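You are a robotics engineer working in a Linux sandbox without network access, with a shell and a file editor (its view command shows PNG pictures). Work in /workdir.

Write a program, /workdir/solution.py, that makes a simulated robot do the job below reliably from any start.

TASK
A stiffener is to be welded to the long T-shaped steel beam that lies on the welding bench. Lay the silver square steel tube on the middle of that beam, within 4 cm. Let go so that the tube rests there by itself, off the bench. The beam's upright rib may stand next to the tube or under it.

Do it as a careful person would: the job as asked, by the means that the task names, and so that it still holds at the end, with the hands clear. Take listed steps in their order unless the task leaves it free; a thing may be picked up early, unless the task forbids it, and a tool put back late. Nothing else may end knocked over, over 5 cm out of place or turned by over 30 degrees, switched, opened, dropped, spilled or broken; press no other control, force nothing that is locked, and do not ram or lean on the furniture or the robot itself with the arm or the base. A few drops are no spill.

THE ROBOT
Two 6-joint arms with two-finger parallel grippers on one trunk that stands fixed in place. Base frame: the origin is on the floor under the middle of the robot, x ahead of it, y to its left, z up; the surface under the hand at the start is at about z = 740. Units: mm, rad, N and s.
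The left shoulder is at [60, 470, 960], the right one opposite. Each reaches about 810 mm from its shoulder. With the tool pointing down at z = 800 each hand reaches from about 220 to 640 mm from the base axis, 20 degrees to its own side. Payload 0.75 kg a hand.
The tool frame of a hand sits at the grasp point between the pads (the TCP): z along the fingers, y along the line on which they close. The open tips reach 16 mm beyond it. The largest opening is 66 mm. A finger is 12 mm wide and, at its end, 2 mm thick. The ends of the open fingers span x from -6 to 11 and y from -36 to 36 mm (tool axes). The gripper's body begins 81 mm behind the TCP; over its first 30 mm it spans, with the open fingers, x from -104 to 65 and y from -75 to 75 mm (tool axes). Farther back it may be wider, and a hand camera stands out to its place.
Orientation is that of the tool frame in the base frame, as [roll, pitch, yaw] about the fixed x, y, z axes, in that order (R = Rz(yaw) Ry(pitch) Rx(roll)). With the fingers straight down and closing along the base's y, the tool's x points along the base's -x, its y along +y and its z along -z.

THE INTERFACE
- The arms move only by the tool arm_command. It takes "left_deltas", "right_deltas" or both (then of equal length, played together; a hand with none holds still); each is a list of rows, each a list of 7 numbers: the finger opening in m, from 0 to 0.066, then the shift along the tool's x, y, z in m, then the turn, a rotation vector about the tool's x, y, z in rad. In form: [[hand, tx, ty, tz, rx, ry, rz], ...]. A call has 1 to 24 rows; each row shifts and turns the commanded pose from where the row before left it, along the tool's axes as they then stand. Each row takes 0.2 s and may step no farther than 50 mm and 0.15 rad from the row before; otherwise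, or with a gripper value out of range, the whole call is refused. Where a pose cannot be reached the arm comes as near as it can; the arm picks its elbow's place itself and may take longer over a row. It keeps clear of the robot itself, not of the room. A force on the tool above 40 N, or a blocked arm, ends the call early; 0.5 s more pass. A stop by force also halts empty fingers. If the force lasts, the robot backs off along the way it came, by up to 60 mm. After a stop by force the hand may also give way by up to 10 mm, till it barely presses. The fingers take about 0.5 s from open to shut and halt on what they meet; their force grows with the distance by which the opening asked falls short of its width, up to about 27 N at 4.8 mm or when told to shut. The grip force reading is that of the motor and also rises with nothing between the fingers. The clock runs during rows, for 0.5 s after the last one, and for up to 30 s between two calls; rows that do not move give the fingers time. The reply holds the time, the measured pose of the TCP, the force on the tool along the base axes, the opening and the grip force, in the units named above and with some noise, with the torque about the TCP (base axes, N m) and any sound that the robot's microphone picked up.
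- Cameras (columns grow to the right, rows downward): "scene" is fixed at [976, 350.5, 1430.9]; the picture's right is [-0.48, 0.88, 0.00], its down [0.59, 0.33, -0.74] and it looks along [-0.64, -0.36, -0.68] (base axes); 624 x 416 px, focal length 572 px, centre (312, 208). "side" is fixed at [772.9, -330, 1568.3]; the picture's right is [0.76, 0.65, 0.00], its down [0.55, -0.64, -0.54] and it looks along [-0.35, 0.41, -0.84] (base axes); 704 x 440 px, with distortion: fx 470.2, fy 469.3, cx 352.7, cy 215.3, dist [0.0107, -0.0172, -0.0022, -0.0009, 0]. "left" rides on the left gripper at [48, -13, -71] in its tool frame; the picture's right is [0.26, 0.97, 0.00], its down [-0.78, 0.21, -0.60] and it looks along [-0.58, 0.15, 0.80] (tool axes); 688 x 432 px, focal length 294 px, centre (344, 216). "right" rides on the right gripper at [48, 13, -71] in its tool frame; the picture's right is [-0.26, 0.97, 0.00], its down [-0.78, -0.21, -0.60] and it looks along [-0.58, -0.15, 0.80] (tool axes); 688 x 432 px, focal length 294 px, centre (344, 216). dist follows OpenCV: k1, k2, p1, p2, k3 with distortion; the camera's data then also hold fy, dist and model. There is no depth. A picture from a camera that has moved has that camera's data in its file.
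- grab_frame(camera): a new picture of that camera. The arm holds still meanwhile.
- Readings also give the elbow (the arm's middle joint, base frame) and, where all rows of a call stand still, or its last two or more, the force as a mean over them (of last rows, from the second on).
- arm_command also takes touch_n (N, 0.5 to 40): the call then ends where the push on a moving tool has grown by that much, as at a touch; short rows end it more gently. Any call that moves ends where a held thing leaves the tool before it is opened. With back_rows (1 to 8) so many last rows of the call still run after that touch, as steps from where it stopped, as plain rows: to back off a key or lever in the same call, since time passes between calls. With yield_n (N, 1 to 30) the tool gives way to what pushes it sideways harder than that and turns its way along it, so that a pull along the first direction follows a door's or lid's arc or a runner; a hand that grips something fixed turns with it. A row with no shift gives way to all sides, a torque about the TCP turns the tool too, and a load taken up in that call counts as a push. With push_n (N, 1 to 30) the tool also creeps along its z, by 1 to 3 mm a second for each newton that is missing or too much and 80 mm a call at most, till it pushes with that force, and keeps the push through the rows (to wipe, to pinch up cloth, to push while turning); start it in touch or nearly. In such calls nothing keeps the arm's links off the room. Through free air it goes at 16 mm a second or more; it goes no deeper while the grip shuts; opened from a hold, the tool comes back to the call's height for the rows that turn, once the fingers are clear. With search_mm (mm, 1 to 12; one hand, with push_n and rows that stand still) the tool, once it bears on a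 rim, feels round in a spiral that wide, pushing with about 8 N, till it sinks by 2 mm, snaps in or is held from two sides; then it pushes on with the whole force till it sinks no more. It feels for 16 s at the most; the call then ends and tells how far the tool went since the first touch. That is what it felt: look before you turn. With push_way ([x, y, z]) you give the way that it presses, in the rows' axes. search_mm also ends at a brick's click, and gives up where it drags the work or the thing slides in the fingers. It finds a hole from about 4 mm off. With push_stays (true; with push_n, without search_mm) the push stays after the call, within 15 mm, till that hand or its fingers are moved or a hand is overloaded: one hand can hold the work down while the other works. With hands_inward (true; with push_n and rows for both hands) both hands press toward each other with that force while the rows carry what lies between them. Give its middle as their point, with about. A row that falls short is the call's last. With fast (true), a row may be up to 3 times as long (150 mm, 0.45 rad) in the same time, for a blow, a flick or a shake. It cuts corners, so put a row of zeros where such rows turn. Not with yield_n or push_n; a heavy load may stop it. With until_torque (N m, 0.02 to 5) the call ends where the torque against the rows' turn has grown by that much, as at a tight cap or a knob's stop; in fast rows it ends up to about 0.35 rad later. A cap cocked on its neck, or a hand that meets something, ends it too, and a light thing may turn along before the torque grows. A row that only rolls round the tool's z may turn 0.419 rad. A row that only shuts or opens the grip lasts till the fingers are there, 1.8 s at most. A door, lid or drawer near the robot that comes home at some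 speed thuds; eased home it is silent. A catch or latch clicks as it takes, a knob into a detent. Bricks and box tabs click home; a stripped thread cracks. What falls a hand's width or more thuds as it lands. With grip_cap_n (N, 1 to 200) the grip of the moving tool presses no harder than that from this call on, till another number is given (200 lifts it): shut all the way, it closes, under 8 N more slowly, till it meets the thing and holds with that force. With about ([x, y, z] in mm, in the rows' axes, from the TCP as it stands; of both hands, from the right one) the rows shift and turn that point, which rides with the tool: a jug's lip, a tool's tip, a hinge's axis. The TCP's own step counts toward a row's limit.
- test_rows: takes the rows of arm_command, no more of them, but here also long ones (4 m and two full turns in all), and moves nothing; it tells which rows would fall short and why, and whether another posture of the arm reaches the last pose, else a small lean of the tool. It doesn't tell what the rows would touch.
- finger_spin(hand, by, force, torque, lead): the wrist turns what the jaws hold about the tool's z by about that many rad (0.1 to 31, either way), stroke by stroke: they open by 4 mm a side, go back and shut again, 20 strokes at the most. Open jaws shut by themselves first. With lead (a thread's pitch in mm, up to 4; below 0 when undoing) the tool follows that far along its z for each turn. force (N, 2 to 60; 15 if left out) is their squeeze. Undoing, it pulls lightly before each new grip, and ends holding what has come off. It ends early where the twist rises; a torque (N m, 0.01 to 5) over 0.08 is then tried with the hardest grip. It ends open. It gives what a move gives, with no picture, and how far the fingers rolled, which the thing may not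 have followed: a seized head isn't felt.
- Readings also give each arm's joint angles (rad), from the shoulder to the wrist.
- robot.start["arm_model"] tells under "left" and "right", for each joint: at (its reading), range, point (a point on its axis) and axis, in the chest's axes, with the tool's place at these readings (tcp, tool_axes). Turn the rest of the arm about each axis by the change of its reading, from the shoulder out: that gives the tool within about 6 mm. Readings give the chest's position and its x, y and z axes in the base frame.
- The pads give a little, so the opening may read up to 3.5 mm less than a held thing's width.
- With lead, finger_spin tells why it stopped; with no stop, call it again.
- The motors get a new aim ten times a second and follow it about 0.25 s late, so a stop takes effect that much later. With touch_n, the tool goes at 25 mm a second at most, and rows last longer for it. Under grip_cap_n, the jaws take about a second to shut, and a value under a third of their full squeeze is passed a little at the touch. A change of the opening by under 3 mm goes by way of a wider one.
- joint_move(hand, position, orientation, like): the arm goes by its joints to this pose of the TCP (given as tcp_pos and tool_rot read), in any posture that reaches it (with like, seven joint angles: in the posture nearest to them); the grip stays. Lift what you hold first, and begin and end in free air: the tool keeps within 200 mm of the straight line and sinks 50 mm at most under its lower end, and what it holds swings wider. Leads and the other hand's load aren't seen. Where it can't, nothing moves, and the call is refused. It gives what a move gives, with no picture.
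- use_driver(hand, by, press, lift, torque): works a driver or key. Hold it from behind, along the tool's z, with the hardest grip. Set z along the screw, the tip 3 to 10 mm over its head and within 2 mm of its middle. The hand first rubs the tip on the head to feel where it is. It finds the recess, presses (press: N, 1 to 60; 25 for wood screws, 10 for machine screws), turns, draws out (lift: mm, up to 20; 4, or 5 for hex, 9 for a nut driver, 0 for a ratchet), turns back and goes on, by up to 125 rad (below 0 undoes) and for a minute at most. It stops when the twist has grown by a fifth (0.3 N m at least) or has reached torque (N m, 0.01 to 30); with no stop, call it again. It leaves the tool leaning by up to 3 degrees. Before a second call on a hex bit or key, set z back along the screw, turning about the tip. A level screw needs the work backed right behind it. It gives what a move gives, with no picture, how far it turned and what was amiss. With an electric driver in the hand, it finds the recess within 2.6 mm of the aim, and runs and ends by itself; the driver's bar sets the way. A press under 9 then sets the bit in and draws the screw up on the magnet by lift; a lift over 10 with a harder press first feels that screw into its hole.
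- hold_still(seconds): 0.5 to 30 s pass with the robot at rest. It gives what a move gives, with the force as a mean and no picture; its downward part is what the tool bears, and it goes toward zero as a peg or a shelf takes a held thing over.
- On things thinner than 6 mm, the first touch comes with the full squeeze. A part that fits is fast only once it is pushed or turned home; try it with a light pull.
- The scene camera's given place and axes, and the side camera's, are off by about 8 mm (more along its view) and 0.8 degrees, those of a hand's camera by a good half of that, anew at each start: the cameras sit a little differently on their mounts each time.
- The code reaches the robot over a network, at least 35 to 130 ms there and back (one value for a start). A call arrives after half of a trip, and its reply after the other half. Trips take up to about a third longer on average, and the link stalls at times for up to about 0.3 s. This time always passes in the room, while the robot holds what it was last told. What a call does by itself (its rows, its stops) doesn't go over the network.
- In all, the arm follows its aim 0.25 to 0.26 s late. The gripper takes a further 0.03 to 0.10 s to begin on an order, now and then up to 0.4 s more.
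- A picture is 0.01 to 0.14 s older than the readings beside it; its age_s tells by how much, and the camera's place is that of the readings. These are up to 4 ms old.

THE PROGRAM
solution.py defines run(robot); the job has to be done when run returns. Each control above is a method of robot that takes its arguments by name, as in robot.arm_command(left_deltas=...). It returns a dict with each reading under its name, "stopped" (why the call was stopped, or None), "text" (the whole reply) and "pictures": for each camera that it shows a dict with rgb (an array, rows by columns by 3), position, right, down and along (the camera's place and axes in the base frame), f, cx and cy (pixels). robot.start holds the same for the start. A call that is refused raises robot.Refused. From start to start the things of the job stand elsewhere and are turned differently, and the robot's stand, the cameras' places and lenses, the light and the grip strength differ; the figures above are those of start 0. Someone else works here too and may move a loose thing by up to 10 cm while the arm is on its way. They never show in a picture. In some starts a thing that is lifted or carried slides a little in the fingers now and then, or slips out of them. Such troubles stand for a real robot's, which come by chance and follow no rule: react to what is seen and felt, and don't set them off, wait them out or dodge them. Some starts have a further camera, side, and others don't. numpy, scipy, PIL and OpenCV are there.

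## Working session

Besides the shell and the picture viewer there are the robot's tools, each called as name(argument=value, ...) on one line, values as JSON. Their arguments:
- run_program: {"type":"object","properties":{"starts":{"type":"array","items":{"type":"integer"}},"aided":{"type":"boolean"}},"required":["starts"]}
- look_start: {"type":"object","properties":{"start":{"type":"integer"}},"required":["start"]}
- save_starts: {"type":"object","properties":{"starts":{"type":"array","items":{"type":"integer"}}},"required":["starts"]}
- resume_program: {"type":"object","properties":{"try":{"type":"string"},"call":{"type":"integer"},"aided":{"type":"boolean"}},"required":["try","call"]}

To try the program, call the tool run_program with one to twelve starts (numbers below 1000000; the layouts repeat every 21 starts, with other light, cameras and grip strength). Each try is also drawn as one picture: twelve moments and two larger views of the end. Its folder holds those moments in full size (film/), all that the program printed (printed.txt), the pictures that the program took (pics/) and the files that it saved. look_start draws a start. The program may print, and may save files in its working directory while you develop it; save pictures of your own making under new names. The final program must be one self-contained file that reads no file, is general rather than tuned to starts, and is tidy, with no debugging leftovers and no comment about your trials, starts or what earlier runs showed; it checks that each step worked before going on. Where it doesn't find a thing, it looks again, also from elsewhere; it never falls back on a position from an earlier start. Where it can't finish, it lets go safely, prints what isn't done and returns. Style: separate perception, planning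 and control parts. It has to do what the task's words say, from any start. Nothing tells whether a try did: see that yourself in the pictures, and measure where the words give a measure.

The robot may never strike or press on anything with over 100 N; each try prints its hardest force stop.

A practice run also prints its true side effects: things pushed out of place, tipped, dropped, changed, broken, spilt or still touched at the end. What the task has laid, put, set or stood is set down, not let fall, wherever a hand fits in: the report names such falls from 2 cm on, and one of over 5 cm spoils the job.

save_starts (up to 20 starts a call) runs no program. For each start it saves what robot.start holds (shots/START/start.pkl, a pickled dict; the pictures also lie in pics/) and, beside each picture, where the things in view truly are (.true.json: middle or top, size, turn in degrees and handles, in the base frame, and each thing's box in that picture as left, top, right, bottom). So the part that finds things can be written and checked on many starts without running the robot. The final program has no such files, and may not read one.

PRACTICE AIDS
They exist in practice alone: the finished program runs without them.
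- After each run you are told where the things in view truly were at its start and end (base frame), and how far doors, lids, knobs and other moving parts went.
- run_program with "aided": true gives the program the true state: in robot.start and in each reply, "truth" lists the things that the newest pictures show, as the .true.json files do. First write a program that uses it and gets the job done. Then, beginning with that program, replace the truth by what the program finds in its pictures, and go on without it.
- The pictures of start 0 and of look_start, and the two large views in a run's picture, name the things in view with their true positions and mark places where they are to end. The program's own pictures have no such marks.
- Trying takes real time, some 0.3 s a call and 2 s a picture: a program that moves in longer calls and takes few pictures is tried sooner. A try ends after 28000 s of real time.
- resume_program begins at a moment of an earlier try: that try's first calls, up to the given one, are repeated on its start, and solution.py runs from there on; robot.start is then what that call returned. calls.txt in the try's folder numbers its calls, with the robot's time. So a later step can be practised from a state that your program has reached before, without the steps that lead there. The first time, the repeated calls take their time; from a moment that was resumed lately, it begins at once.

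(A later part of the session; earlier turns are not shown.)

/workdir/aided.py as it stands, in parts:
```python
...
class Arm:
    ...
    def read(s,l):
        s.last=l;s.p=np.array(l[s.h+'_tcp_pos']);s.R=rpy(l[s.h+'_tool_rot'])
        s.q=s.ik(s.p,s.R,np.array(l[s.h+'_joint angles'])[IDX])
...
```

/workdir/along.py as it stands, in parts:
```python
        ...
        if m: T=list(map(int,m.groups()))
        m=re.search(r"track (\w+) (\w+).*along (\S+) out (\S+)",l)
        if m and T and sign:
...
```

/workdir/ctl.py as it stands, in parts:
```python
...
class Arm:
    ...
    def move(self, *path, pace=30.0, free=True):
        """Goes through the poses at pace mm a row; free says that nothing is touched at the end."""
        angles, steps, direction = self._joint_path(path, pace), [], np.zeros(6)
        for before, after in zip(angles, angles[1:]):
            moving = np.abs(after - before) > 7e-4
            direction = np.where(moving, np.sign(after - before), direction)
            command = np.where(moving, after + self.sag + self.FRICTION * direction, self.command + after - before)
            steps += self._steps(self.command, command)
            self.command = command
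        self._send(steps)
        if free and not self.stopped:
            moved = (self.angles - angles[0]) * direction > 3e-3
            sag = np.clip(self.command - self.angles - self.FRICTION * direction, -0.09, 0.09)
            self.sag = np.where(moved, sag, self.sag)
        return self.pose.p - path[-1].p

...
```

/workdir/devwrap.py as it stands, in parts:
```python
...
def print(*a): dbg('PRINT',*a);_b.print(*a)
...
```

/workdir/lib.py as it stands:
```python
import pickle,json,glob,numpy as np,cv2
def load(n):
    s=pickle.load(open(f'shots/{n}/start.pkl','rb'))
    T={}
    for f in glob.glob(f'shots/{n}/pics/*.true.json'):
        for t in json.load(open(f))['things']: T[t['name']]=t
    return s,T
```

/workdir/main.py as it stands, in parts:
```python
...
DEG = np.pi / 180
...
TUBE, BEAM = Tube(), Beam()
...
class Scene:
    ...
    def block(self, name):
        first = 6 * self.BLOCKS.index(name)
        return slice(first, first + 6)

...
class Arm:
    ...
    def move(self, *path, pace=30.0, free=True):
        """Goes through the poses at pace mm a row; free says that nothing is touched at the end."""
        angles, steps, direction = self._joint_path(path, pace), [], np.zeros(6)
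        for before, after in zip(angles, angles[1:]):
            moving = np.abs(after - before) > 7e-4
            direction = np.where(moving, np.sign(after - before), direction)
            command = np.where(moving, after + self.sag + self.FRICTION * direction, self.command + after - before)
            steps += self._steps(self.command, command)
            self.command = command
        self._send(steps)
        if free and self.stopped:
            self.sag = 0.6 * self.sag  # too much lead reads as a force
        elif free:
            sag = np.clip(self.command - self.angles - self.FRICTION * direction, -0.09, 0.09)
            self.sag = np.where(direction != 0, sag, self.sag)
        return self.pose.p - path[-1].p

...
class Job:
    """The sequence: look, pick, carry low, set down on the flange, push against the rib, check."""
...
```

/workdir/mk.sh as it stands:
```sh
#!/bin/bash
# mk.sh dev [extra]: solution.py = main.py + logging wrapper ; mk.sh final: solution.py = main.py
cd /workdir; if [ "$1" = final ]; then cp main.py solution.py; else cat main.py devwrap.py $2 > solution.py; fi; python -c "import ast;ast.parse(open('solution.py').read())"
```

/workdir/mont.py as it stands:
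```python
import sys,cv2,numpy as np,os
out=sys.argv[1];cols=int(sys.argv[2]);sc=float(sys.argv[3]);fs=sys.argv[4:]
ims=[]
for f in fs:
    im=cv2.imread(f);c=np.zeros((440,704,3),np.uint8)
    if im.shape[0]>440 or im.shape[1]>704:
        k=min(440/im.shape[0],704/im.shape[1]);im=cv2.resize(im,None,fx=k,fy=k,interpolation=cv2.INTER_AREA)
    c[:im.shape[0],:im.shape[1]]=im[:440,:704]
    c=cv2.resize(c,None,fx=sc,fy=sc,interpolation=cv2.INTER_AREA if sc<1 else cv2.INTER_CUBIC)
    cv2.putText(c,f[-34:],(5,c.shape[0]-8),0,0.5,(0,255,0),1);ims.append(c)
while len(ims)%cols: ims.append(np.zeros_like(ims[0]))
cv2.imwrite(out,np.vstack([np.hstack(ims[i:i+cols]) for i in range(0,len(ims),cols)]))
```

```bash
cd /workdir && cat > /tmp/p.py <<'EOF'
s=open('main.py').read()
a='''        if free and not self.stopped:
            sag = np.clip('''
b='''        if free and self.stopped:
            self.sag = 0.6 * self.sag  # too much lead reads as a force
        elif free:
            sag = np.clip('''
if a in s: s=s.replace(a,b)
assert b in s
open('main.py','w').write(s)
EOF
python /tmp/p.py && cat > x_move.py <<'EOF'

# test: the estimate of a part is corrupted, which to the program is the same as that part having been moved
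_X={}
def _corrupt(self,shape,lateral_only_away=False):
    g=_X['rng'];a=g.uniform(0,2*np.pi);d=g.uniform(30,100)*np.array([np.cos(a),np.sin(a)])
    if lateral_only_away: d[0]=-abs(d[0])*0.3
    if shape is TUBE and d[0]>30: d[0]=30
    if shape is BEAM and d[0]<-30: d[0]=-30
    yaw=g.uniform(-15,15)*DEG*(1 if shape is TUBE else 0.3)
    b=self.scene.block(shape.name).start;self.scene.state[b:b+2]+=d;self.scene.state[b+5]+=yaw
    _X['done']=True;print('corrupt mode',_X['mode'],shape.name,d.round(),round(yaw/DEG))
_init=Job.__init__
def _i(self,robot):
    _init(self,robot);key=int(abs(robot.start['left_tcp_pos'][0]*10+robot.start['right_tcp_pos'][1]*100))
    _X.update(rng=np.random.default_rng(key),mode=key%6,done=False,skip=0)
Job.__init__=_i
def _hook(name,modes,before=True):
    f=getattr(Job,name)
    def g(self,*a,**k):
        if not _X['done'] and _X['mode'] in modes:
            _corrupt(self,modes[_X['mode']],_X['mode']==5)
            if _X['mode']==2: _X['skip']=1
        return f(self,*a,**k)
    setattr(Job,name,g)
_hook('take_position',{0:TUBE,3:BEAM});_hook('pick',{1:TUBE,2:TUBE});_hook('carry',{4:BEAM})
_cl=Job.check_load
def _c(self,*a,**k):
    r=_cl(self,*a,**k)
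    if not _X['done'] and _X['mode']==5: _corrupt(self,BEAM,True)
    return r
Job.check_load=_c
_es=Job.expect_still
def _e(self,*s):
    if _X['skip']:
        if len(s)==2: return
        _X['skip']=0
    return _es(self,*s)
Job.expect_still=_e
EOF
./mk.sh dev x_move.py; cp main.py main_v5.py; python - <<'EOF'
import lib
for n in range(40):
    s,_=lib.load(n);print(n,int(abs(s['left_tcp_pos'][0]*10+s['right_tcp_pos'][1]*100))%6,'side' in s['pictures'],end=' | ')
EOF
```

```text
0 1 True | 1 1 True | 2 3 True | 3 2 True | 4 3 True | 5 0 True | 6 0 True | 7 2 True | 8 1 True | 9 4 True | 10 3 True | 11 5 True | 12 4 True | 13 4 True | 14 5 True | 15 2 True | 16 0 True | 17 3 True | 18 5 True | 19 3 True | 20 1 True | 21 1 True | 22 2 True | 23 1 True | 24 1 True | 25 4 True | 26 3 True | 27 2 True | 28 5 True | 29 3 True | 30 3 True | 31 5 True | 32 4 True | 33 4 True | 34 0 True | 35 5 True | 36 5 True | 37 0 True | 38 2 True | 39 3 True | 
```

run_program(starts=[5,6,0,8,3,7,2,4,9,13,11,18], aided=true)

```text
start 5: the program ran to its end; ended at 106 s after 43 calls; force stops 0; side effects: none; picture: runs/016_start5/film.png
truly, at the start (base frame, mm): box tube middle [290.0, 50.0, 760.0], turned -70.0 degrees; tee beam middle [410.0, -50.0, 763.0], turned -90.0 degrees; wire brush middle [500.0, -279.0, 754.0], turned 94.0 degrees; gas nozzle middle [558.0, 231.0, 756.0], turned 50.0 degrees; bright steel plate middle [550.0, -10.0, 743.0], turned -90.0 degrees; torch trigger middle [526.0, 400.0, 756.0], turned to -0.0 degrees (shut 0.0, open 11.0); dark steel plate middle [601.0, -10.0, 743.0], turned -90.0 degrees; welding torch middle [524.0, 394.0, 756.0], turned 50.0 degrees; thick steel plate middle [650.0, -310.0, 745.0], turned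 -93.0 degrees; chipping hammer middle [682.0, 205.0, 753.0], turned 88.0 degrees
truly, at the end (base frame, mm): box tube middle [390.0, -43.0, 766.0], turned -90.0 degrees; tee beam middle [413.0, -49.0, 763.0], turned -90.0 degrees; wire brush middle [500.0, -279.0, 754.0], turned 94.0 degrees; bright steel plate middle [550.0, -10.0, 743.0], turned -90.0 degrees; dark steel plate middle [601.0, -10.0, 743.0], turned -90.0 degrees; thick steel plate middle [650.0, -310.0, 745.0], turned -93.0 degrees; welding torch middle [524.0, 394.0, 756.0], turned 50.0 degrees; torch trigger middle [526.0, 400.0, 756.0], turned to -0.0 degrees (shut 0.0, open 11.0); gas nozzle middle [558.0, 231.0, 756.0], turned 50.0 degrees
truly, parts that move: torch trigger turns from 0 (shut) to 11 (open) degrees: -0 at the start, -0 to -0 on the way, -0 at the end
corrupt mode 0 tube [-51. -33.] -4
Done: the tube rests on the flange, 22 mm beside the rib's middle and 2 mm along from the beam's middle.

start 6: the program ran to its end; ended at 126 s after 50 calls; force stops 1, the hardest at 40 N; side effects: none; picture: runs/016_start6/film.png
truly, at the start (base frame, mm): box tube middle [390.0, 150.0, 760.0], turned -70.0 degrees; tee beam middle [510.0, 50.0, 763.0], turned -90.0 degrees; wire brush middle [600.0, -179.0, 754.0], turned 94.0 degrees; gas nozzle middle [658.0, 331.0, 756.0], turned 50.0 degrees; welding torch middle [624.0, 494.0, 756.0], turned 50.0 degrees; torch trigger middle [626.0, 500.0, 756.0], turned to -0.0 degrees (shut 0.0, open 11.0); bright steel plate middle [650.0, 90.0, 743.0], turned -90.0 degrees
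truly, at the end (base frame, mm): box tube middle [492.0, 41.0, 766.0], turned -90.0 degrees; tee beam middle [515.0, 46.0, 763.0], turned -90.0 degrees; bright steel plate middle [650.0, 90.0, 743.0], turned -90.0 degrees; gas nozzle middle [658.0, 331.0, 756.0], turned 50.0 degrees; dark steel plate middle [701.0, 90.0, 743.0], turned -90.0 degrees; chipping hammer middle [782.0, 305.0, 753.0], turned 88.0 degrees; wire brush middle [600.0, -179.0, 754.0], turned 94.0 degrees; torch trigger middle [626.0, 500.0, 756.0], turned to -0.0 degrees (shut 0.0, open 11.0); welding torch middle [624.0, 494.0, 756.0], turned 50.0 degrees
truly, parts that move: torch trigger turns from 0 (shut) to 11 (open) degrees: -0 at the start, -0 to -0 on the way, -0 at the end; right bench drawer slides from 0 (shut) to 360 (open) mm: 0 at the start, 0 to 0 on the way, 0 at the end
corrupt mode 0 tube [-26. -86.] -9
Setback: the tube does not come to rest at the height of the flange
Done: the tube rests on the flange, 21 mm beside the rib's middle and 1 mm along from the beam's middle.

start 0: the program ran to its end; ended at 119 s after 47 calls; force stops 0; side effects: none; picture: runs/016_start0/film.png
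truly, at the start (base frame, mm): box tube middle [390.0, 150.0, 760.0], turned -70.0 degrees; tee beam middle [510.0, 50.0, 763.0], turned -90.0 degrees; wire brush middle [600.0, -179.0, 754.0], turned 94.0 degrees; gas nozzle middle [658.0, 331.0, 756.0], turned 50.0 degrees; bright steel plate middle [650.0, 90.0, 743.0], turned -90.0 degrees
truly, at the end (base frame, mm): box tube middle [490.0, 46.0, 766.0], turned -90.0 degrees; tee beam middle [513.0, 48.0, 763.0], turned -90.0 degrees; bright steel plate middle [650.0, 90.0, 743.0], turned -90.0 degrees; gas nozzle middle [658.0, 331.0, 756.0], turned 50.0 degrees; dark steel plate middle [701.0, 90.0, 743.0], turned -90.0 degrees; chipping hammer middle [782.0, 305.0, 753.0], turned 88.0 degrees; torch trigger middle [626.0, 500.0, 756.0], turned to -0.0 degrees (shut 0.0, open 11.0); welding torch middle [624.0, 494.0, 756.0], turned 50.0 degrees; wire brush middle [600.0, -179.0, 754.0], turned 94.0 degrees
truly, parts that move: torch trigger turns from 0 (shut) to 11 (open) degrees: -0 at the start, -0 to -0 on the way, -0 at the end; right bench drawer slides from 0 (shut) to 360 (open) mm: 0 at the start, 0 to 0 on the way, 0 at the end
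corrupt mode 1 tube [-15.  40.] -6
Setback: the tube or the beam is not where it was
Done: the tube rests on the flange, 25 mm beside the rib's middle and 3 mm along from the beam's middle.

start 8: the program ran to its end; ended at 119 s after 57 calls; force stops 0; side effects: none; picture: runs/016_start8/film.png
truly, at the start (base frame, mm): box tube middle [290.0, 50.0, 760.0], turned -70.0 degrees; tee beam middle [410.0, -50.0, 763.0], turned -90.0 degrees; wire brush middle [500.0, -279.0, 754.0], turned 94.0 degrees; gas nozzle middle [558.0, 231.0, 756.0], turned 50.0 degrees; bright steel plate middle [550.0, -10.0, 743.0], turned -90.0 degrees; thick steel plate middle [650.0, -310.0, 745.0], turned -93.0 degrees; torch trigger middle [526.0, 400.0, 756.0], turned to -0.0 degrees (shut 0.0, open 11.0); dark steel plate middle [601.0, -10.0, 743.0], turned -90.0 degrees; welding torch middle [524.0, 395.0, 756.0], turned 50.0 degrees; chipping hammer middle [682.0, 205.0, 753.0], turned 88.0 degrees
truly, at the end (base frame, mm): box tube middle [389.0, -44.0, 766.0], turned -90.0 degrees; tee beam middle [412.0, -49.0, 763.0], turned -90.0 degrees; wire brush middle [500.0, -279.0, 754.0], turned 94.0 degrees; bright steel plate middle [550.0, -10.0, 743.0], turned -90.0 degrees; dark steel plate middle [601.0, -10.0, 743.0], turned -90.0 degrees; thick steel plate middle [650.0, -310.0, 745.0], turned -93.0 degrees; welding torch middle [524.0, 395.0, 756.0], turned 50.0 degrees; torch trigger middle [526.0, 400.0, 756.0], turned to -0.0 degrees (shut 0.0, open 11.0); gas nozzle middle [558.0, 231.0, 756.0], turned 50.0 degrees
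truly, parts that move: torch trigger turns from 0 (shut) to 11 (open) degrees: -0 at the start, -0 to -0 on the way, -0 at the end
corrupt mode 1 tube [-73.  35.] -4
Setback: the hand stays 15 mm off its aim
Done: the tube rests on the flange, 21 mm beside the rib's middle and 4 mm along from the beam's middle.

start 3: the program ran to its end; ended at 123 s after 53 calls; force stops 0; side effects: none; picture: runs/016_start3/film.png
truly, at the start (base frame, mm): box tube middle [390.0, 150.0, 760.0], turned -70.0 degrees; tee beam middle [510.0, 50.0, 763.0], turned -90.0 degrees; gas nozzle middle [658.0, 331.0, 756.0], turned 50.0 degrees; torch trigger middle [626.0, 500.0, 756.0], turned to -0.0 degrees (shut 0.0, open 11.0); welding torch middle [624.0, 494.0, 756.0], turned 50.0 degrees; bright steel plate middle [650.0, 90.0, 743.0], turned -90.0 degrees; chipping hammer middle [782.0, 305.0, 753.0], turned 88.0 degrees; right bench drawer middle [402.0, 32.0, 638.0], slid to 0.0 (shut 0.0, open 360.0); dark steel plate middle [701.0, 90.0, 743.0], turned -90.0 degrees; wire brush middle [600.0, -179.0, 754.0], turned 94.0 degrees
truly, at the end (base frame, mm): box tube middle [491.0, 47.0, 766.0], turned -90.0 degrees; tee beam middle [514.0, 48.0, 763.0], turned -90.0 degrees; bright steel plate middle [650.0, 90.0, 743.0], turned -90.0 degrees; gas nozzle middle [658.0, 331.0, 756.0], turned 50.0 degrees; dark steel plate middle [701.0, 90.0, 743.0], turned -90.0 degrees; chipping hammer middle [782.0, 305.0, 753.0], turned 88.0 degrees; torch trigger middle [626.0, 500.0, 756.0], turned to -0.0 degrees (shut 0.0, open 11.0); welding torch middle [624.0, 494.0, 756.0], turned 50.0 degrees; wire brush middle [600.0, -179.0, 754.0], turned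 94.0 degrees
truly, parts that move: torch trigger turns from 0 (shut) to 11 (open) degrees: -0 at the start, -0 to -0 on the way, -0 at the end; right bench drawer slides from 0 (shut) to 360 (open) mm: 0 at the start, 0 to 0 on the way, 0 at the end
corrupt mode 2 tube [ 30. -23.] -7
Setback: the tube or the beam is not where it was
Done: the tube rests on the flange, 24 mm beside the rib's middle and 3 mm along from the beam's middle.

start 7: the program ran to its end; ended at 174 s after 77 calls; force stops 1, the hardest at 40 N; side effects: none; picture: runs/016_start7/film.png
truly, at the start (base frame, mm): box tube middle [290.0, 100.0, 760.0], turned -70.0 degrees; tee beam middle [410.0, 0.0, 763.0], turned -90.0 degrees; wire brush middle [500.0, -229.0, 754.0], turned 94.0 degrees; gas nozzle middle [558.0, 281.0, 756.0], turned 50.0 degrees; bright steel plate middle [550.0, 40.0, 743.0], turned -90.0 degrees; dark steel plate middle [601.0, 40.0, 743.0], turned -90.0 degrees
truly, at the end (base frame, mm): box tube middle [388.0, 0.0, 766.0], turned -90.0 degrees; tee beam middle [411.0, -1.0, 763.0], turned -90.0 degrees; bright steel plate middle [550.0, 40.0, 743.0], turned -90.0 degrees; gas nozzle middle [558.0, 281.0, 756.0], turned 50.0 degrees; dark steel plate middle [601.0, 40.0, 743.0], turned -90.0 degrees; chipping hammer middle [682.0, 255.0, 753.0], turned 88.0 degrees; welding torch middle [524.0, 445.0, 756.0], turned 50.0 degrees; wire brush middle [500.0, -229.0, 754.0], turned 94.0 degrees
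corrupt mode 2 tube [ 28. -72.] 7
Done: the tube rests on the flange, 23 mm beside the rib's middle and 1 mm along from the beam's middle.

start 2: the program ran to its end; ended at 120 s after 46 calls; force stops 0; side effects: none; picture: runs/016_start2/film.png
truly, at the start (base frame, mm): box tube middle [340.0, 100.0, 760.0], turned -70.0 degrees; tee beam middle [460.0, 0.0, 763.0], turned -90.0 degrees; gas nozzle middle [608.0, 281.0, 756.0], turned 50.0 degrees; bright steel plate middle [600.0, 40.0, 743.0], turned -90.0 degrees; torch trigger middle [576.0, 450.0, 756.0], turned to -0.0 degrees (shut 0.0, open 11.0); welding torch middle [574.0, 444.0, 756.0], turned 50.0 degrees; dark steel plate middle [651.0, 40.0, 743.0], turned -90.0 degrees; chipping hammer middle [732.0, 255.0, 753.0], turned 88.0 degrees; wire brush middle [550.0, -229.0, 754.0], turned 94.0 degrees
truly, at the end (base frame, mm): box tube middle [439.0, -4.0, 766.0], turned -90.0 degrees; tee beam middle [462.0, -1.0, 763.0], turned -90.0 degrees; bright steel plate middle [600.0, 40.0, 743.0], turned -90.0 degrees; gas nozzle middle [608.0, 281.0, 756.0], turned 50.0 degrees; dark steel plate middle [651.0, 40.0, 743.0], turned -90.0 degrees; chipping hammer middle [732.0, 255.0, 753.0], turned 88.0 degrees; torch trigger middle [576.0, 450.0, 756.0], turned to -0.0 degrees (shut 0.0, open 11.0); wire brush middle [550.0, -229.0, 754.0], turned 94.0 degrees; welding torch middle [574.0, 444.0, 756.0], turned 50.0 degrees
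truly, parts that move: torch trigger turns from 0 (shut) to 11 (open) degrees: -0 at the start, -0 to -0 on the way, -0 at the end; right bench drawer slides from 0 (shut) to 360 (open) mm: 0 at the start, 0 to 0 on the way, 0 at the end
corrupt mode 3 beam [45. -1.] -1
Done: the tube rests on the flange, 22 mm beside the rib's middle and 4 mm along from the beam's middle.

start 4: the program ran to its end; ended at 99 s after 42 calls; force stops 0; side effects: none; picture: runs/016_start4/film.png
truly, at the start (base frame, mm): box tube middle [290.0, 100.0, 760.0], turned -70.0 degrees; tee beam middle [410.0, 0.0, 763.0], turned -90.0 degrees; gas nozzle middle [558.0, 281.0, 756.0], turned 50.0 degrees; wire brush middle [500.0, -229.0, 754.0], turned 94.0 degrees; bright steel plate middle [550.0, 40.0, 743.0], turned -90.0 degrees; torch trigger middle [526.0, 450.0, 756.0], turned to -0.0 degrees (shut 0.0, open 11.0); welding torch middle [524.0, 444.0, 756.0], turned 50.0 degrees; dark steel plate middle [601.0, 40.0, 743.0], turned -90.0 degrees; chipping hammer middle [682.0, 255.0, 753.0], turned 88.0 degrees
truly, at the end (base frame, mm): box tube middle [389.0, -9.0, 766.0], turned -90.0 degrees; tee beam middle [412.0, -1.0, 763.0], turned -90.0 degrees; bright steel plate middle [550.0, 40.0, 743.0], turned -90.0 degrees; gas nozzle middle [558.0, 281.0, 756.0], turned 50.0 degrees; dark steel plate middle [601.0, 40.0, 743.0], turned -90.0 degrees; chipping hammer middle [682.0, 255.0, 753.0], turned 88.0 degrees; wire brush middle [500.0, -229.0, 754.0], turned 94.0 degrees; torch trigger middle [526.0, 450.0, 756.0], turned to -0.0 degrees (shut 0.0, open 11.0); welding torch middle [524.0, 444.0, 756.0], turned 50.0 degrees
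truly, parts that move: torch trigger turns from 0 (shut) to 11 (open) degrees: -0 at the start, -0 to -0 on the way, -0 at the end
corrupt mode 3 beam [ 11. -43.] 4
Done: the tube rests on the flange, 21 mm beside the rib's middle and 4 mm along from the beam's middle.

start 9: the program ran to its end; ended at 107 s after 42 calls; force stops 0; side effects: none; picture: runs/016_start9/film.png
truly, at the start (base frame, mm): box tube middle [390.0, 150.0, 760.0], turned -70.0 degrees; tee beam middle [510.0, 50.0, 763.0], turned -90.0 degrees; wire brush middle [600.0, -179.0, 754.0], turned 94.0 degrees; gas nozzle middle [658.0, 331.0, 756.0], turned 50.0 degrees; welding torch middle [624.0, 494.0, 756.0], turned 50.0 degrees; torch trigger middle [626.0, 500.0, 756.0], turned to -0.0 degrees (shut 0.0, open 11.0); bright steel plate middle [650.0, 90.0, 743.0], turned -90.0 degrees; dark steel plate middle [701.0, 90.0, 743.0], turned -90.0 degrees
truly, at the end (base frame, mm): box tube middle [490.0, 44.0, 766.0], turned -90.0 degrees; tee beam middle [513.0, 48.0, 763.0], turned -90.0 degrees; bright steel plate middle [650.0, 90.0, 743.0], turned -90.0 degrees; gas nozzle middle [658.0, 331.0, 756.0], turned 50.0 degrees; dark steel plate middle [701.0, 90.0, 743.0], turned -90.0 degrees; chipping hammer middle [782.0, 305.0, 753.0], turned 88.0 degrees; torch trigger middle [626.0, 500.0, 756.0], turned to -0.0 degrees (shut 0.0, open 11.0); welding torch middle [624.0, 494.0, 756.0], turned 50.0 degrees; wire brush middle [600.0, -179.0, 754.0], turned 94.0 degrees
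truly, parts that move: torch trigger turns from 0 (shut) to 11 (open) degrees: -0 at the start, -0 to -0 on the way, -0 at the end; right bench drawer slides from 0 (shut) to 360 (open) mm: 0 at the start, 0 to 0 on the way, 0 at the end
corrupt mode 4 beam [38.  9.] 1
Done: the tube rests on the flange, 23 mm beside the rib's middle and 0 mm along from the beam's middle.

start 13: the program ran to its end; ended at 106 s after 42 calls; force stops 0; side effects: none; picture: runs/016_start13/film.png
truly, at the start (base frame, mm): box tube middle [290.0, 100.0, 760.0], turned -70.0 degrees; tee beam middle [410.0, 0.0, 763.0], turned -90.0 degrees; wire brush middle [500.0, -229.0, 754.0], turned 94.0 degrees; bright steel plate middle [550.0, 40.0, 743.0], turned -90.0 degrees; gas nozzle middle [558.0, 281.0, 756.0], turned 50.0 degrees; dark steel plate middle [601.0, 40.0, 743.0], turned -90.0 degrees; torch trigger middle [526.0, 450.0, 756.0], turned to -0.0 degrees (shut 0.0, open 11.0); welding torch middle [524.0, 445.0, 756.0], turned 50.0 degrees; chipping hammer middle [682.0, 255.0, 753.0], turned 88.0 degrees; thick steel plate middle [650.0, -260.0, 745.0], turned -93.0 degrees
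truly, at the end (base frame, mm): box tube middle [389.0, -5.0, 766.0], turned -90.0 degrees; tee beam middle [412.0, -1.0, 763.0], turned -90.0 degrees; bright steel plate middle [550.0, 40.0, 743.0], turned -90.0 degrees; gas nozzle middle [558.0, 281.0, 756.0], turned 50.0 degrees; dark steel plate middle [601.0, 40.0, 743.0], turned -90.0 degrees; chipping hammer middle [682.0, 255.0, 753.0], turned 88.0 degrees; wire brush middle [500.0, -229.0, 754.0], turned 94.0 degrees; torch trigger middle [526.0, 450.0, 756.0], turned to -0.0 degrees (shut 0.0, open 11.0); welding torch middle [524.0, 445.0, 756.0], turned 50.0 degrees
truly, parts that move: torch trigger turns from 0 (shut) to 11 (open) degrees: -0 at the start, -0 to -0 on the way, -0 at the end
corrupt mode 4 beam [-30. -17.] -4
Done: the tube rests on the flange, 22 mm beside the rib's middle and 2 mm along from the beam's middle.

start 11: the program ran to its end; ended at 161 s after 70 calls; force stops 0; side effects: none; picture: runs/016_start11/film.png
truly, at the start (base frame, mm): box tube middle [340.0, 100.0, 760.0], turned -70.0 degrees; tee beam middle [460.0, 0.0, 763.0], turned -90.0 degrees; wire brush middle [550.0, -229.0, 754.0], turned 94.0 degrees; gas nozzle middle [608.0, 281.0, 756.0], turned 50.0 degrees; torch trigger middle [576.0, 450.0, 756.0], turned to -0.0 degrees (shut 0.0, open 11.0); welding torch middle [574.0, 445.0, 756.0], turned 50.0 degrees; bright steel plate middle [600.0, 40.0, 743.0], turned -90.0 degrees; chipping hammer middle [732.0, 255.0, 753.0], turned 88.0 degrees; dark steel plate middle [651.0, 40.0, 743.0], turned -90.0 degrees; thick steel plate middle [700.0, -260.0, 745.0], turned -93.0 degrees
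truly, at the end (base frame, mm): box tube middle [413.0, -10.0, 764.0], turned -90.0 degrees; tee beam middle [461.0, -1.0, 763.0], turned -90.0 degrees; gas nozzle middle [608.0, 281.0, 756.0], turned 50.0 degrees; bright steel plate middle [600.0, 40.0, 743.0], turned -90.0 degrees; dark steel plate middle [651.0, 40.0, 743.0], turned -90.0 degrees; torch trigger middle [576.0, 450.0, 756.0], turned to -0.0 degrees (shut 0.0, open 11.0); chipping hammer middle [732.0, 255.0, 753.0], turned 88.0 degrees; welding torch middle [574.0, 445.0, 756.0], turned 50.0 degrees; wire brush middle [550.0, -229.0, 754.0], turned 94.0 degrees
truly, parts that move: torch trigger turns from 0 (shut) to 11 (open) degrees: -0 at the start, -0 to -0 on the way, -0 at the end; right bench drawer slides from 0 (shut) to 360 (open) mm: 0 at the start, 0 to 0 on the way, 0 at the end
corrupt mode 5 beam [ -8. -25.] -1
Setback: the tube or the beam is not where it was
Setback: the tube or the beam is not where it was
Setback: the tube or the beam is not where it was
Setback: the tube or the beam's middle is out of reach
Setback: the tube or the beam's middle is out of reach
Setback: the tube or the beam's middle is out of reach
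Setback: the tube or the beam's middle is out of reach
Setback: the tube or the beam's middle is out of reach
Setback: the tube or the beam's middle is out of reach
Setback: the tube or the beam's middle is out of reach
Not done: the tube is not known to rest on the beam's middle; the tube or the beam's middle is out of reach

start 18: the program ran to its end; ended at 108 s after 43 calls; force stops 0; side effects: none; picture: runs/016_start18/film.png
truly, at the start (base frame, mm): box tube middle [290.0, 50.0, 760.0], turned -70.0 degrees; tee beam middle [410.0, -50.0, 763.0], turned -90.0 degrees; wire brush middle [500.0, -279.0, 754.0], turned 94.0 degrees; gas nozzle middle [558.0, 231.0, 756.0], turned 50.0 degrees; bright steel plate middle [550.0, -10.0, 743.0], turned -90.0 degrees; dark steel plate middle [601.0, -10.0, 743.0], turned -90.0 degrees; torch trigger middle [526.0, 400.0, 756.0], turned to -0.0 degrees (shut 0.0, open 11.0); welding torch middle [524.0, 394.0, 756.0], turned 50.0 degrees
truly, at the end (base frame, mm): box tube middle [388.0, -55.0, 766.0], turned -90.0 degrees; tee beam middle [411.0, -49.0, 763.0], turned -90.0 degrees; wire brush middle [500.0, -279.0, 754.0], turned 94.0 degrees; bright steel plate middle [550.0, -10.0, 743.0], turned -90.0 degrees; dark steel plate middle [601.0, -10.0, 743.0], turned -90.0 degrees; thick steel plate middle [650.0, -310.0, 745.0], turned -93.0 degrees; welding torch middle [524.0, 394.0, 756.0], turned 50.0 degrees; torch trigger middle [526.0, 400.0, 756.0], turned to -0.0 degrees (shut 0.0, open 11.0); gas nozzle middle [558.0, 231.0, 756.0], turned 50.0 degrees
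truly, parts that move: torch trigger turns from 0 (shut) to 11 (open) degrees: -0 at the start, -0 to -0 on the way, -0 at the end
corrupt mode 5 beam [-10. -85.] -3
Done: the tube rests on the flange, 25 mm beside the rib's middle and 1 mm along from the beam's middle.
```

```bash
cd /workdir; sed -n '12,75p' runs/016_start11/out.txt | cut -c1-250
```

```text
   43.4 l come_down<pick<g             [341.2 100.6 777.5] miss [-0.5 -0.5 -0.9] F [ 3. -3.  6.] w 65.8 T [340, 100, 760] -70 0 B [460, 0] -90
   track left still 25.5[t0.84/134] 24.1[t0.84/135] along 100.3 out 120.7 skew 19.9 z 760.0 roll -0
   46.1 opening 0 -> 39.5
   47.3 l carry<g                      [341.1 100.2 796.2] miss [-0.5  0.1  1.3] F [ -3.   2. -15.] w 39.5 T [340, 100, 781] -70 0 B [460, 0] -90
   track left still 76.8[t0.87/118 b0.83/287] 77.0[t0.88/117 b0.83/287] 76.5[t0.87/118 b0.83/287] along 100.4 out 120.4 skew 19.6 z 782.1 roll -0 grip [-0.3  0.1 18.4] 14.1
PRINT corrupt mode 5 beam [ -8. -25.] -1
   53.6 l carry<g                      [368.2 -23.3 794.6] miss [-0.5  2.5 -4.6] F [-16.  23.  -3.] w 39.5 T [367, -22, 774] -92 1 B [460, 0] -90
   54.3 l carry<g                      [368.2 -23.3 794.6] miss [-0.4 -0.8 -1.7] F [ -2.   6. -14.] w 39.5 T [367, -25, 777] -92 0 B [460, 0] -90
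   track left still 66.7[t0.83/115 b0.79/272] 66.9[t0.84/116 b0.79/272] 66.8[t0.83/115 b0.80/271] along 4.2 out 92.9 skew -1.7 z 779.2 roll 2 grip [-0.5  0.1 18.4] 14.0
   track scene moved 0.4[b0.34/132] 19.7[b0.80/119] along -19.9 out 100.3 skew -3.1 z 779.2 roll 2 grip [-0.5  0.1 18.4] 14.0
   track side still 54.1[b0.78/323] 54.3[b0.78/323] along -18.9 out 100.7 skew -3.2 z 779.2 roll 2 grip [-0.5  0.1 18.4] 14.0
   62.2 l carry<g                      [383.3  -4.7 793.1] miss [ 1.   0.3 -0.2] F [ 17. -25. -12.] w 39.5 T [385, -5, 777] -89 1 B [460, 0] -90
   track left still 48.0[t0.86/113 b0.77/189] 47.9[t0.86/115 b0.77/189] 54.0[t0.86/114 b0.80/189] along -0.4 out 80.2 skew 1.5 z 780.5 roll -2 grip [-0.6  0.1 18.4] 14.0
   track scene still 21.9[b0.81/122] 21.7[b0.80/122] along -0.4 out 80.2 skew 1.5 z 780.5 roll -2 grip [-0.6  0.1 18.4] 14.0
   track side still 54.9[b0.79/323] 55.4[b0.79/323] along -0.3 out 80.3 skew 1.5 z 780.5 roll -2 grip [-0.6  0.1 18.4] 14.0
   69.1 l move_over_flange<carry       [424.6  -4.4 791.7] miss [-0.6  0.6  0.8] F [-21.  25.  -2.] w 39.5 T [424, -4, 777] -90 1 B [460, 0] -90
   track left still 60.9[t0.76/108 b0.86/223] 63.1[t0.83/105 b0.87/224] 61.3[t0.77/108 b0.86/223] along 0.6 out 39.9 skew 0.0 z 780.9 roll 0 grip [-0.6  0.1 18.4] 13.9
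   73.4 l lower_onto<set_down          [423.3  -4.2 770.8] miss [ 3.2 -2.1 11.1] F [-1.  2.  9.] w 39.5 T [426, -6, 766] -90 0 B [460, 0] -90
   74.6 l set_down                     [431.3  -4.2 777.8] miss [-4.5 -3.2  4.2] F [-27.  28.   3.] w 39.5 T [426, -7, 766] -90 0 B [460, 0] -90
   track left still 62.5[t0.73/112 b0.87/227] 64.4[t0.81/107 b0.87/228] 62.0[t0.73/111 b0.88/227] along -3.4 out 36.9 skew -0.1 z 770.1 roll 0 grip [-0.3  0.1 18.5] 14.4
   78.8 l lower_onto<set_down          [427.3  -7.1 771. ] miss [-0.7 -0.7 10.7] F [ 7. -8.  8.] w 39.5 T [426, -8, 766] -90 0 B [460, 0] -90
   80.9 opening 43 -> 43.1
   83.5 l open_and_rise<set_down       [432.7  -9.9 818. ] miss [-6.4 -1.8  2.3] F [-5.  5. -8.] w 43.1 T [413, -10, 764] -90 20 B [461, -1] -90
   84.4 opening 66 -> 65.8
   85.8 l line_up<push                 [419.7  -5.7 828.8] miss [-1.4 -1.3  2.6] F [ 14. -21.  -4.] w 65.8 T [413, -10, 764] -90 20 B [461, -1] -90
   track left lost 50.4[t0.43/135 b0.80/263] 45.2[t0.62/95 b0.63/253] 50.6[t0.39/134 b0.82/263] 
PRINT Setback: the tube or the beam is not where it was
   find ['scene', 'side'] True 2.9[t0.80/19] 1.7[t0.54/52] along 39.9 out 25.4 skew 0.0 z 763.0 roll -14
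   hand ('left', 18)
   96.2 l take_position<g              [490.  176.3 965.5] miss [ 0.5  2.3 -4. ] F [-19.  10.  -6.] w 65.8 T [413, -10, 764] -90 20 B [461, -1] -90
   track scene still 37.2[b0.70/267] 37.9[b0.71/266] along 40.7 out 23.9 skew 0.0 z 763.0 roll -14
   track side still 44.4[b0.73/293] 44.4[b0.73/293] along 40.6 out 24.1 skew 0.0 z 763.0 roll -14
   track left moved 9.9[t0.09/76 b0.56/200] 29.4[t0.54/61 b0.65/215] 24.9[t0.34/98 b0.66/218] along 106.6 out 15.6 skew 0.2 z 762.2 roll -9
   hand ('left', 18)
  103.2 l take_position<g              [475.9 243.2 964.5] miss [ 1.  -1.1  9. ] F [20. -9.  3.] w 65.8 T [413, -10, 764] -90 20 B [461, -1] -90
   track scene still 38.0[b0.71/262] 38.5[b0.72/263] along 106.6 out 15.6 skew 0.2 z 762.2 roll -9
   track side still 46.7[b0.73/309] 46.8[b0.73/309] along 106.4 out 15.6 skew 0.2 z 762.2 roll -9
   track left still 19.4[t0.41/90 b0.57/189] 32.1[t0.50/91 b0.61/217] 24.0[t0.50/72 b0.60/209] along 110.3 out 15.8 skew -0.1 z 762.0 roll -2
  110.4 l line_up<push                 [461.3 240.  828.5] miss [-3.8  2.7 -5.8] F [-20.   6.   2.] w 65.8 T [413, -10, 764] -90 20 B [461, -1] -90
  111.2 l line_up<push                 [461.3 240.  828.5] miss [-0.8 -0.3 -1.7] F [-18.   7.  -1.] w 65.8 T [413, -10, 764] -90 20 B [461, -1] -90
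   track left moved 43.5[t0.36/72 b0.76/273] 61.7[t0.57/87 b0.82/312] 56.8[t0.47/89 b0.80/297] along 84.7 out 13.8 skew 0.0 z 757.7 roll -5
PRINT Setback: the tube or the beam is not where it was
  114.6 l rise<let_go                  [460.5 239.7 828.7] miss [ 1.2 -0.8  2.4] F [-5.  2. -9.] w 65.8 T [413, -10, 764] -90 20 B [461, -1] -90
   hand ('left', 18)
  116.2 l take_position<g              [473.4 221.7 963.3] miss [ 1.4 -1.1  3.8] F [-2.  2. -7.] w 65.8 T [413, -10, 764] -90 20 B [461, -1] -90
   track scene still 37.5[b0.72/255] 38.2[b0.73/254] along 84.7 out 13.8 skew 0.0 z 757.7 roll -5
   track side still 47.0[b0.73/309] 47.0[b0.74/309] along 84.7 out 13.8 skew 0.0 z 757.7 roll -5
   track left still 23.6[t0.51/81 b0.57/204] 26.5[t0.47/91 b0.57/226] 25.7[t0.56/61 b0.58/219] along 88.3 out 14.3 skew 0.1 z 758.0 roll -4
  123.6 l line_up<push                 [465.3 217.6 829.7] miss [-4.1  2.1 -6.1] F [-21.   7.   1.] w 65.8 T [413, -10, 764] -90 20 B [461, -1] -90
  124.3 l line_up<push                 [465.3 217.6 829.7] miss [-0.1  0.3 -1.7] F [-17.   8.   1.] w 65.8 T [413, -10, 764] -90 20 B [461, -1] -90
   track left lost 56.7[t0.46/66 b0.81/307] 55.6[t0.38/72 b0.81/304] 55.3[t0.46/66 b0.80/305] 
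PRINT Setback: the tube or the beam is not where it was
   find ['scene', 'side'] True 3.0[t0.45/58] 4.1[t0.47/83] -0.2[t0.33/55] 5.2[t0.66/41] along -310.6 out 211.6 skew -2.5 z 760.0 roll 0
   hand None
PRINT Setback: the tube or the beam's middle is out of reach
   find ['scene', 'side'] True 3.2[t0.46/58] 4.1[t0.46/83] 2.7[t0.43/59] 0.1[t0.46/82] 2.9[t0.56/39] -0.8[t0.39/60] along -13.0 out 30.8 skew -0.5 z 762.9 roll -3
   hand None
PRINT Setback: the tube or the beam's middle is out of reach
   find ['scene', 'side'] True 3.1[t0.46/58] 4.1[t0.46/83] 2.7[t0.56/41] -2.2[t0.29/60] along 35.5 out 33.3 skew -0.5 z 762.4 roll 6
   hand None
PRINT Setback: the tube or the beam's middle is out of reach
   find ['scene', 'side'] True 3.0[t0.47/58] 4.0[t0.46/83] 0.1[t0.41/23] 1.5[t0.45/28] -0.4[t0.30/55] 5.2[t0.67/41] along -310.6 out 211.5 skew -2.5 z 760.0 roll 0
   hand None
PRINT Setback: the tube or the beam's middle is out of reach
```

```bash
cd /workdir && ls runs/016_start11/pics | grep png | tr '\n' ' '; cat runs/016_start11/calls.txt | sed -n '22,44p' | cut -c1-150
```

```text
000_left.png 000_right.png 000_scene.png 000_side.png 004_scene.png 005_side.png 006_left.png 010_left.png 014_left.png 017_left.png 021_left.png 022_scene.png 023_side.png 025_left.png 026_scene.png 027_side.png 029_left.png 033_left.png 042_left.png 043_scene.png 044_side.png 047_scene.png 048_side.png 049_left.png 052_scene.png 053_side.png 054_left.png 058_left.png 061_scene.png 062_side.png 063_left.png 067_left.png 068_scene.png 069_side.png 070_scene.png 071_side.png 072_scene.png 073_side.png 074_scene.png 075_side.png 076_scene.png 077_side.png 078_scene.png 079_side.png 080_scene.png 081_side.png 22 64.7 s grab_frame
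23 65.4 s grab_frame
24 69.1 s arm_command
25 69.2 s grab_frame
26 73.4 s arm_command
27 74.6 s arm_command
28 74.6 s grab_frame
29 78.8 s arm_command
30 79.6 s arm_command
31 80.9 s arm_command
32 83.5 s arm_command
33 84.4 s arm_command
34 85.8 s arm_command
35 85.8 s grab_frame
36 88.6 s grab_frame
37 89.4 s grab_frame
38 96.2 s arm_command
39 96.2 s grab_frame
40 96.9 s grab_frame
41 97.7 s grab_frame
42 103.2 s arm_command
43 103.2 s grab_frame
44 104.0 s grab_frame
```

```bash
cd /workdir && for n in 6 7 8; do echo == $n; grep -v "track s" runs/016_start$n/out.txt | sed -E 's/track (\w+) (\w+) /\1 \2 /' | cut -c1-200 | awk '/corrupt/{p=1} p' | awk -v n=$n 'n==6{ if(/move_over|set_down|PRINT|STOP|let_go|open_and/)print; next} NR<=26'; done
```

```text
== 6
PRINT corrupt mode 0 tube [-26. -86.] -9
   81.7 l move_over_flange<carry       [473.9  37.9 794.4] miss [-0.7 -0.1  2. ] F [-20.  17.  -2.] w 39.8 T [478, 46, 778] -91 2 B [510, 50] -90
   87.7 l lower_onto<set_down          [469.1  38.3 769.7] miss [ 5.8 -2.3 23.4] F [-0.  4. 23.] w 39.8 T [480, 45, 775] -90 2 B [510, 50] -90
PRINT Setback: the tube does not come to rest at the height of the flange
   STOP stopped in row 4 (left hand): the force on the tool passed its limit at 40 N (the readings are from after the stop); the commanded pose is now the measured one
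   89.1 l lower_onto<let_go            [475.1  35.7 769.7] miss [ 0.8 -1.  21.9] F [ 6. -5. -3.] w 39.8 T [482, 43, 772] -90 2 B [513, 47] -90
   94.0 l open_and_rise<let_go         [483.9  33.7 826.2] miss [-0.5 -2.5  5.8] F [-0. -0. -8.] w 43.8 T [479, 42, 766] -91 0 B [515, 46] -90
PRINT Done: the tube rests on the flange, 21 mm beside the rib's middle and 1 mm along from the beam's middle.
== 7
PRINT corrupt mode 2 tube [ 28. -72.] 7
   40.6 l line_up<pick                 [321.6  32.4 812.7] miss [ -3.1   4.5 -10.7] F [-10.  17.   2.] w 65.9 T [290, 100, 760] -70 0 B [410, 0] -90
   41.5 l line_up<pick                 [321.6  32.4 812.7] miss [ 0.6 -2.1  1.5] F [-2.  3. -9.] w 65.9 T [290, 100, 760] -70 0 B [410, 0] -90
   42.9 l come_down<pick<g             [321.6  32.4 786.7] miss [-0.1  0.9 -2. ] F [ 2. -3.  6.] w 65.9 T [290, 100, 760] -70 0 B [410, 0] -90
   44.1 l come_down<pick<g             [321.6  32.4 776.7] miss [-0.2  1.6 -1.6] F [ 0. -1.  5.] w 65.9 T [290, 100, 760] -70 0 B [410, 0] -90
   left still 9.9[t0.56/153] 20.1[t0.63/185] along 37.9 out 97.4 skew 22.1 z 760.0 roll 6
   47.3 l rise<pick                    [321.4  34.  813. ] miss [ 0.5 -2.2  1.6] F [-2.  3. -9.] w 65.9 T [290, 100, 760] -70 0 B [410, 0] -90
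   48.3 l line_up<pick                 [317.2  43.1 813. ] miss [2.6 1.1 0.7] F [ 11. -18.  -5.] w 65.9 T [290, 100, 760] -70 0 B [410, 0] -90
   left still 79.1[t0.58/147 b0.86/335] 78.5[t0.37/149 b0.87/335] 79.3[t0.59/147 b0.86/334] along 43.3 out 100.5 skew 20.4 z 759.1 roll 7
   53.3 l come_down<pick<g             [314.   48.1 786.3] miss [0.2 1.8 0.4] F [ 5. -4.  5.] w 65.9 T [290, 100, 760] -70 0 B [410, 0] -90
   54.5 l come_down<pick<g             [314.   48.1 776.3] miss [-1.8 -0.4 -1.1] F [ 1. -1.  6.] w 65.9 T [290, 100, 760] -70 0 B [410, 0] -90
   left still 21.9[t0.66/181] 21.8[t0.66/183] along 43.7 out 100.7 skew 20.4 z 759.1 roll 7
   57.7 opening 0 -> 39.8
   58.9 l carry<g                      [312.6  48.4 795.1] miss [-1.1 -1.7  2.2] F [ -1.   2. -15.] w 39.8 T [288, 97, 775] -70 8 B [410, 0] -90
   left still 60.5[t0.55/127 b0.83/271] 63.1[t0.61/130 b0.83/265] 59.5[t0.54/127 b0.83/268] along 41.9 out 102.3 skew 20.8 z 780.5 roll 1 grip [-0.3  0.7 18.3] 7.7
   63.8 l carry<g                      [329.3   4.6 795.9] miss [-1.   0.5 -0.1] F [-14.  21.  -1.] w 39.8 T [325, 60, 773] -90 7 B [410, 0] -90
   left still 56.9[t0.66/126 b0.85/214] 57.7[t0.69/129 b0.85/213] 56.8[t0.66/126 b0.85/215] along 0.9 out 85.1 skew 0.5 z 779.6 roll 0 grip [-0.3  0.7 18. ] 7.7
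   73.6 l move_over_flange<carry       [372.8   4.9 795.3] miss [-8.4 -3.1 -0.8] F [-22.  22.   0.] w 40.5 T [358, 58, 773] -86 5 B [410, 0] -90
   74.6 l move_over_flange<carry       [372.8   4.9 795.3] miss [ 6.6 -1.4  2.3] F [  9. -13. -10.] w 39.8 T [379, 60, 776] -91 5 B [410, 0] -90
   75.4 l move_over_flange<carry       [372.8   4.9 795.3] miss [ 2.1 -0.5  1.8] F [ 19. -24. -12.] w 39.8 T [373, 61, 776] -91 5 B [410, 0] -90
   left still 51.0[t0.52/120 b0.83/231] 54.6[t0.61/131 b0.83/223] 51.0[t0.52/120 b0.82/232] along 1.8 out 38.6 skew -0.5 z 781.0 roll -1 grip [-0.4  0.7 18.5] 7.2
   80.5 l lower_onto<set_down          [373.1   2.9 775.5] miss [ 1.6 -2.9  6.1] F [-16.  23.   4.] w 39.8 T [373, 57, 766] -91 0 B [410, 0] -90
   81.7 l set_down                     [381.1   2.9 782.5] miss [-2.3 -1.9 -0.3] F [-19.  24.   0.] w 39.8 T [376, 58, 766] -90 0 B [410, 0] -90
   left still 52.9[t0.50/115 b0.83/243] 58.2[t0.62/119 b0.83/244] 53.3[t0.50/115 b0.83/243] along -0.8 out 35.6 skew 0.6 z 766.1 roll 0 grip [-0.4  0.7 18.7] 7.2
   STOP stopped in row 2 (left hand): the force on the tool passed its limit at 40 N (the readings are from after the stop); the commanded pose is now the measured one
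   86.6 l lower_onto<set_down          [379.4   1.1 775.4] miss [-0.5 -1.6  6.3] F [-1.  2.  0.] w 39.8 T [376, 57, 766] -90 0 B [410, 0] -90
== 8
PRINT corrupt mode 1 tube [-73.  35.] -4
   37.4 r line_up<pick                 [217.   91.3 808.4] miss [  8.5 -11.3   6. ] F [ -6. -21.   1.] w 66.1 T [290, 50, 760] -70 0 B [410, -50] -90
   38.1 r line_up<pick                 [217.   91.3 808.4] miss [  8.6 -10.9   6.1] F [ -6. -21.   2.] w 66.1 T [290, 50, 760] -70 0 B [410, -50] -90
   38.9 r line_up<pick                 [217.   91.3 808.4] miss [  8.6 -10.8   6.1] F [ -5. -19.   1.] w 66.1 T [290, 50, 760] -70 0 B [410, -50] -90
PRINT Setback: the hand stays 15 mm off its aim
   39.9 r rise<let_go                  [225.6  80.5 825.4] miss [-2.9 -8.   2.7] F [ 7. 22. -5.] w 66.1 T [290, 50, 760] -70 0 B [410, -50] -90
   40.8 r rise<let_go                  [225.6  80.5 825.4] miss [ -3.2 -10.   -4.7] F [ -7. -19.   2.] w 66.1 T [290, 50, 760] -70 0 B [410, -50] -90
   41.8 r rise<let_go                  [225.6  80.5 825.4] miss [-3.2 -9.7 -5.9] F [ -5. -13.   2.] w 66.1 T [290, 50, 760] -70 0 B [410, -50] -90
   hand ('right', 10)
   43.8 r take_position<g              [256.9 -42.9 962.4] miss [ 9.4 -1.8  7.8] F [ 7. 15.  0.] w 66.1 T [290, 50, 760] -70 0 B [410, -50] -90
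   right lost 30.6[t0.14/92 b0.73/248] 35.8[t0.22/136 b0.75/247] 31.7[t0.18/94 b0.72/246] 
   find ['right', 'scene', 'side'] True 22.8[t0.78/140] 12.5[t0.76/79] 11.2[t0.71/79] along 100.6 out 119.5 skew 19.9 z 760.0 roll -0
   hand ('right', 10)
   55.9 r take_position<g              [340.3 -73.5 966.7] miss [ 3.2  4.8 -5. ] F [-12. -14.  -4.] w 66.1 T [290, 50, 760] -70 0 B [410, -50] -90
   right still 50.0[t0.60/105 b0.78/241] 52.8[t0.60/107 b0.80/241] 51.6[t0.59/106 b0.80/241] along 100.7 out 119.3 skew 20.1 z 760.0 roll -0
   64.7 r line_up<pick                 [290.8  56.7 809. ] miss [-13.6  -7.6  -0.2] F [ -8. -17.   4.] w 66.1 T [290, 50, 760] -70 0 B [410, -50] -90
   65.5 r line_up<pick                 [290.8  56.7 809. ] miss [-1.6 -0.9 -1.3] F [ -9. -20.   2.] w 66.1 T [290, 50, 760] -70 0 B [410, -50] -90
   right still 41.7[t0.69/120 b0.77/167] 45.9[t0.75/120 b0.78/167] 45.5[t0.74/119 b0.79/167] along 100.7 out 119.4 skew 20.1 z 760.0 roll -0
   69.2 r come_down<pick<g             [286.1  55.1 788.1] miss [ 0.1 -3.9 -5.1] F [2. 5. 5.] w 66.1 T [290, 50, 760] -70 0 B [410, -50] -90
   70.1 r come_down<pick<g             [286.1  55.1 778.1] miss [-1.1 -2.8 -2.9] F [ -8. -18.   4.] w 66.1 T [290, 50, 760] -70 0 B [410, -50] -90
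   right still 20.8[t0.72/142] 20.7[t0.72/141] along 100.8 out 119.4 skew 20.1 z 760.0 roll -0
   72.9 opening 0 -> 39.5
   74.0 r carry<g                      [283.3  52.6 794.3] miss [-1.1 -0.9 -1.9] F [ 11.  23. -13.] w 39.5 T [285, 47, 777] -70 0 B [410, -50] -90
   right still 40.7[t0.74/115 b0.78/137] 40.3[t0.73/116 b0.78/137] 40.8[t0.74/115 b0.78/137] along 99.2 out 125.6 skew 20.3 z 776.8 roll -1 grip [ 1.6 -0.  17. ] 9.8
   78.6 r carry<g                      [320.8 -47.3 795. ] miss [11.3  8.2  3.5] F [ 12.  17. -12.] w 39.5 T [335, -43, 782] -89 1 B [410, -50] -90
   79.3 r carry<g                      [320.8 -47.3 795. ] miss [ 2.1 -0.   0.4] F [ 10.  17. -13.] w 39.5 T [326, -51, 779] -88 1 B [410, -50] -90
```

```bash
cd /workdir && python mont.py /tmp/m.png 2 1.0 runs/016_start11/pics/{033_left,042_left,043_scene,044_side,049_left,047_scene}.png
```

```text
(no output)
```

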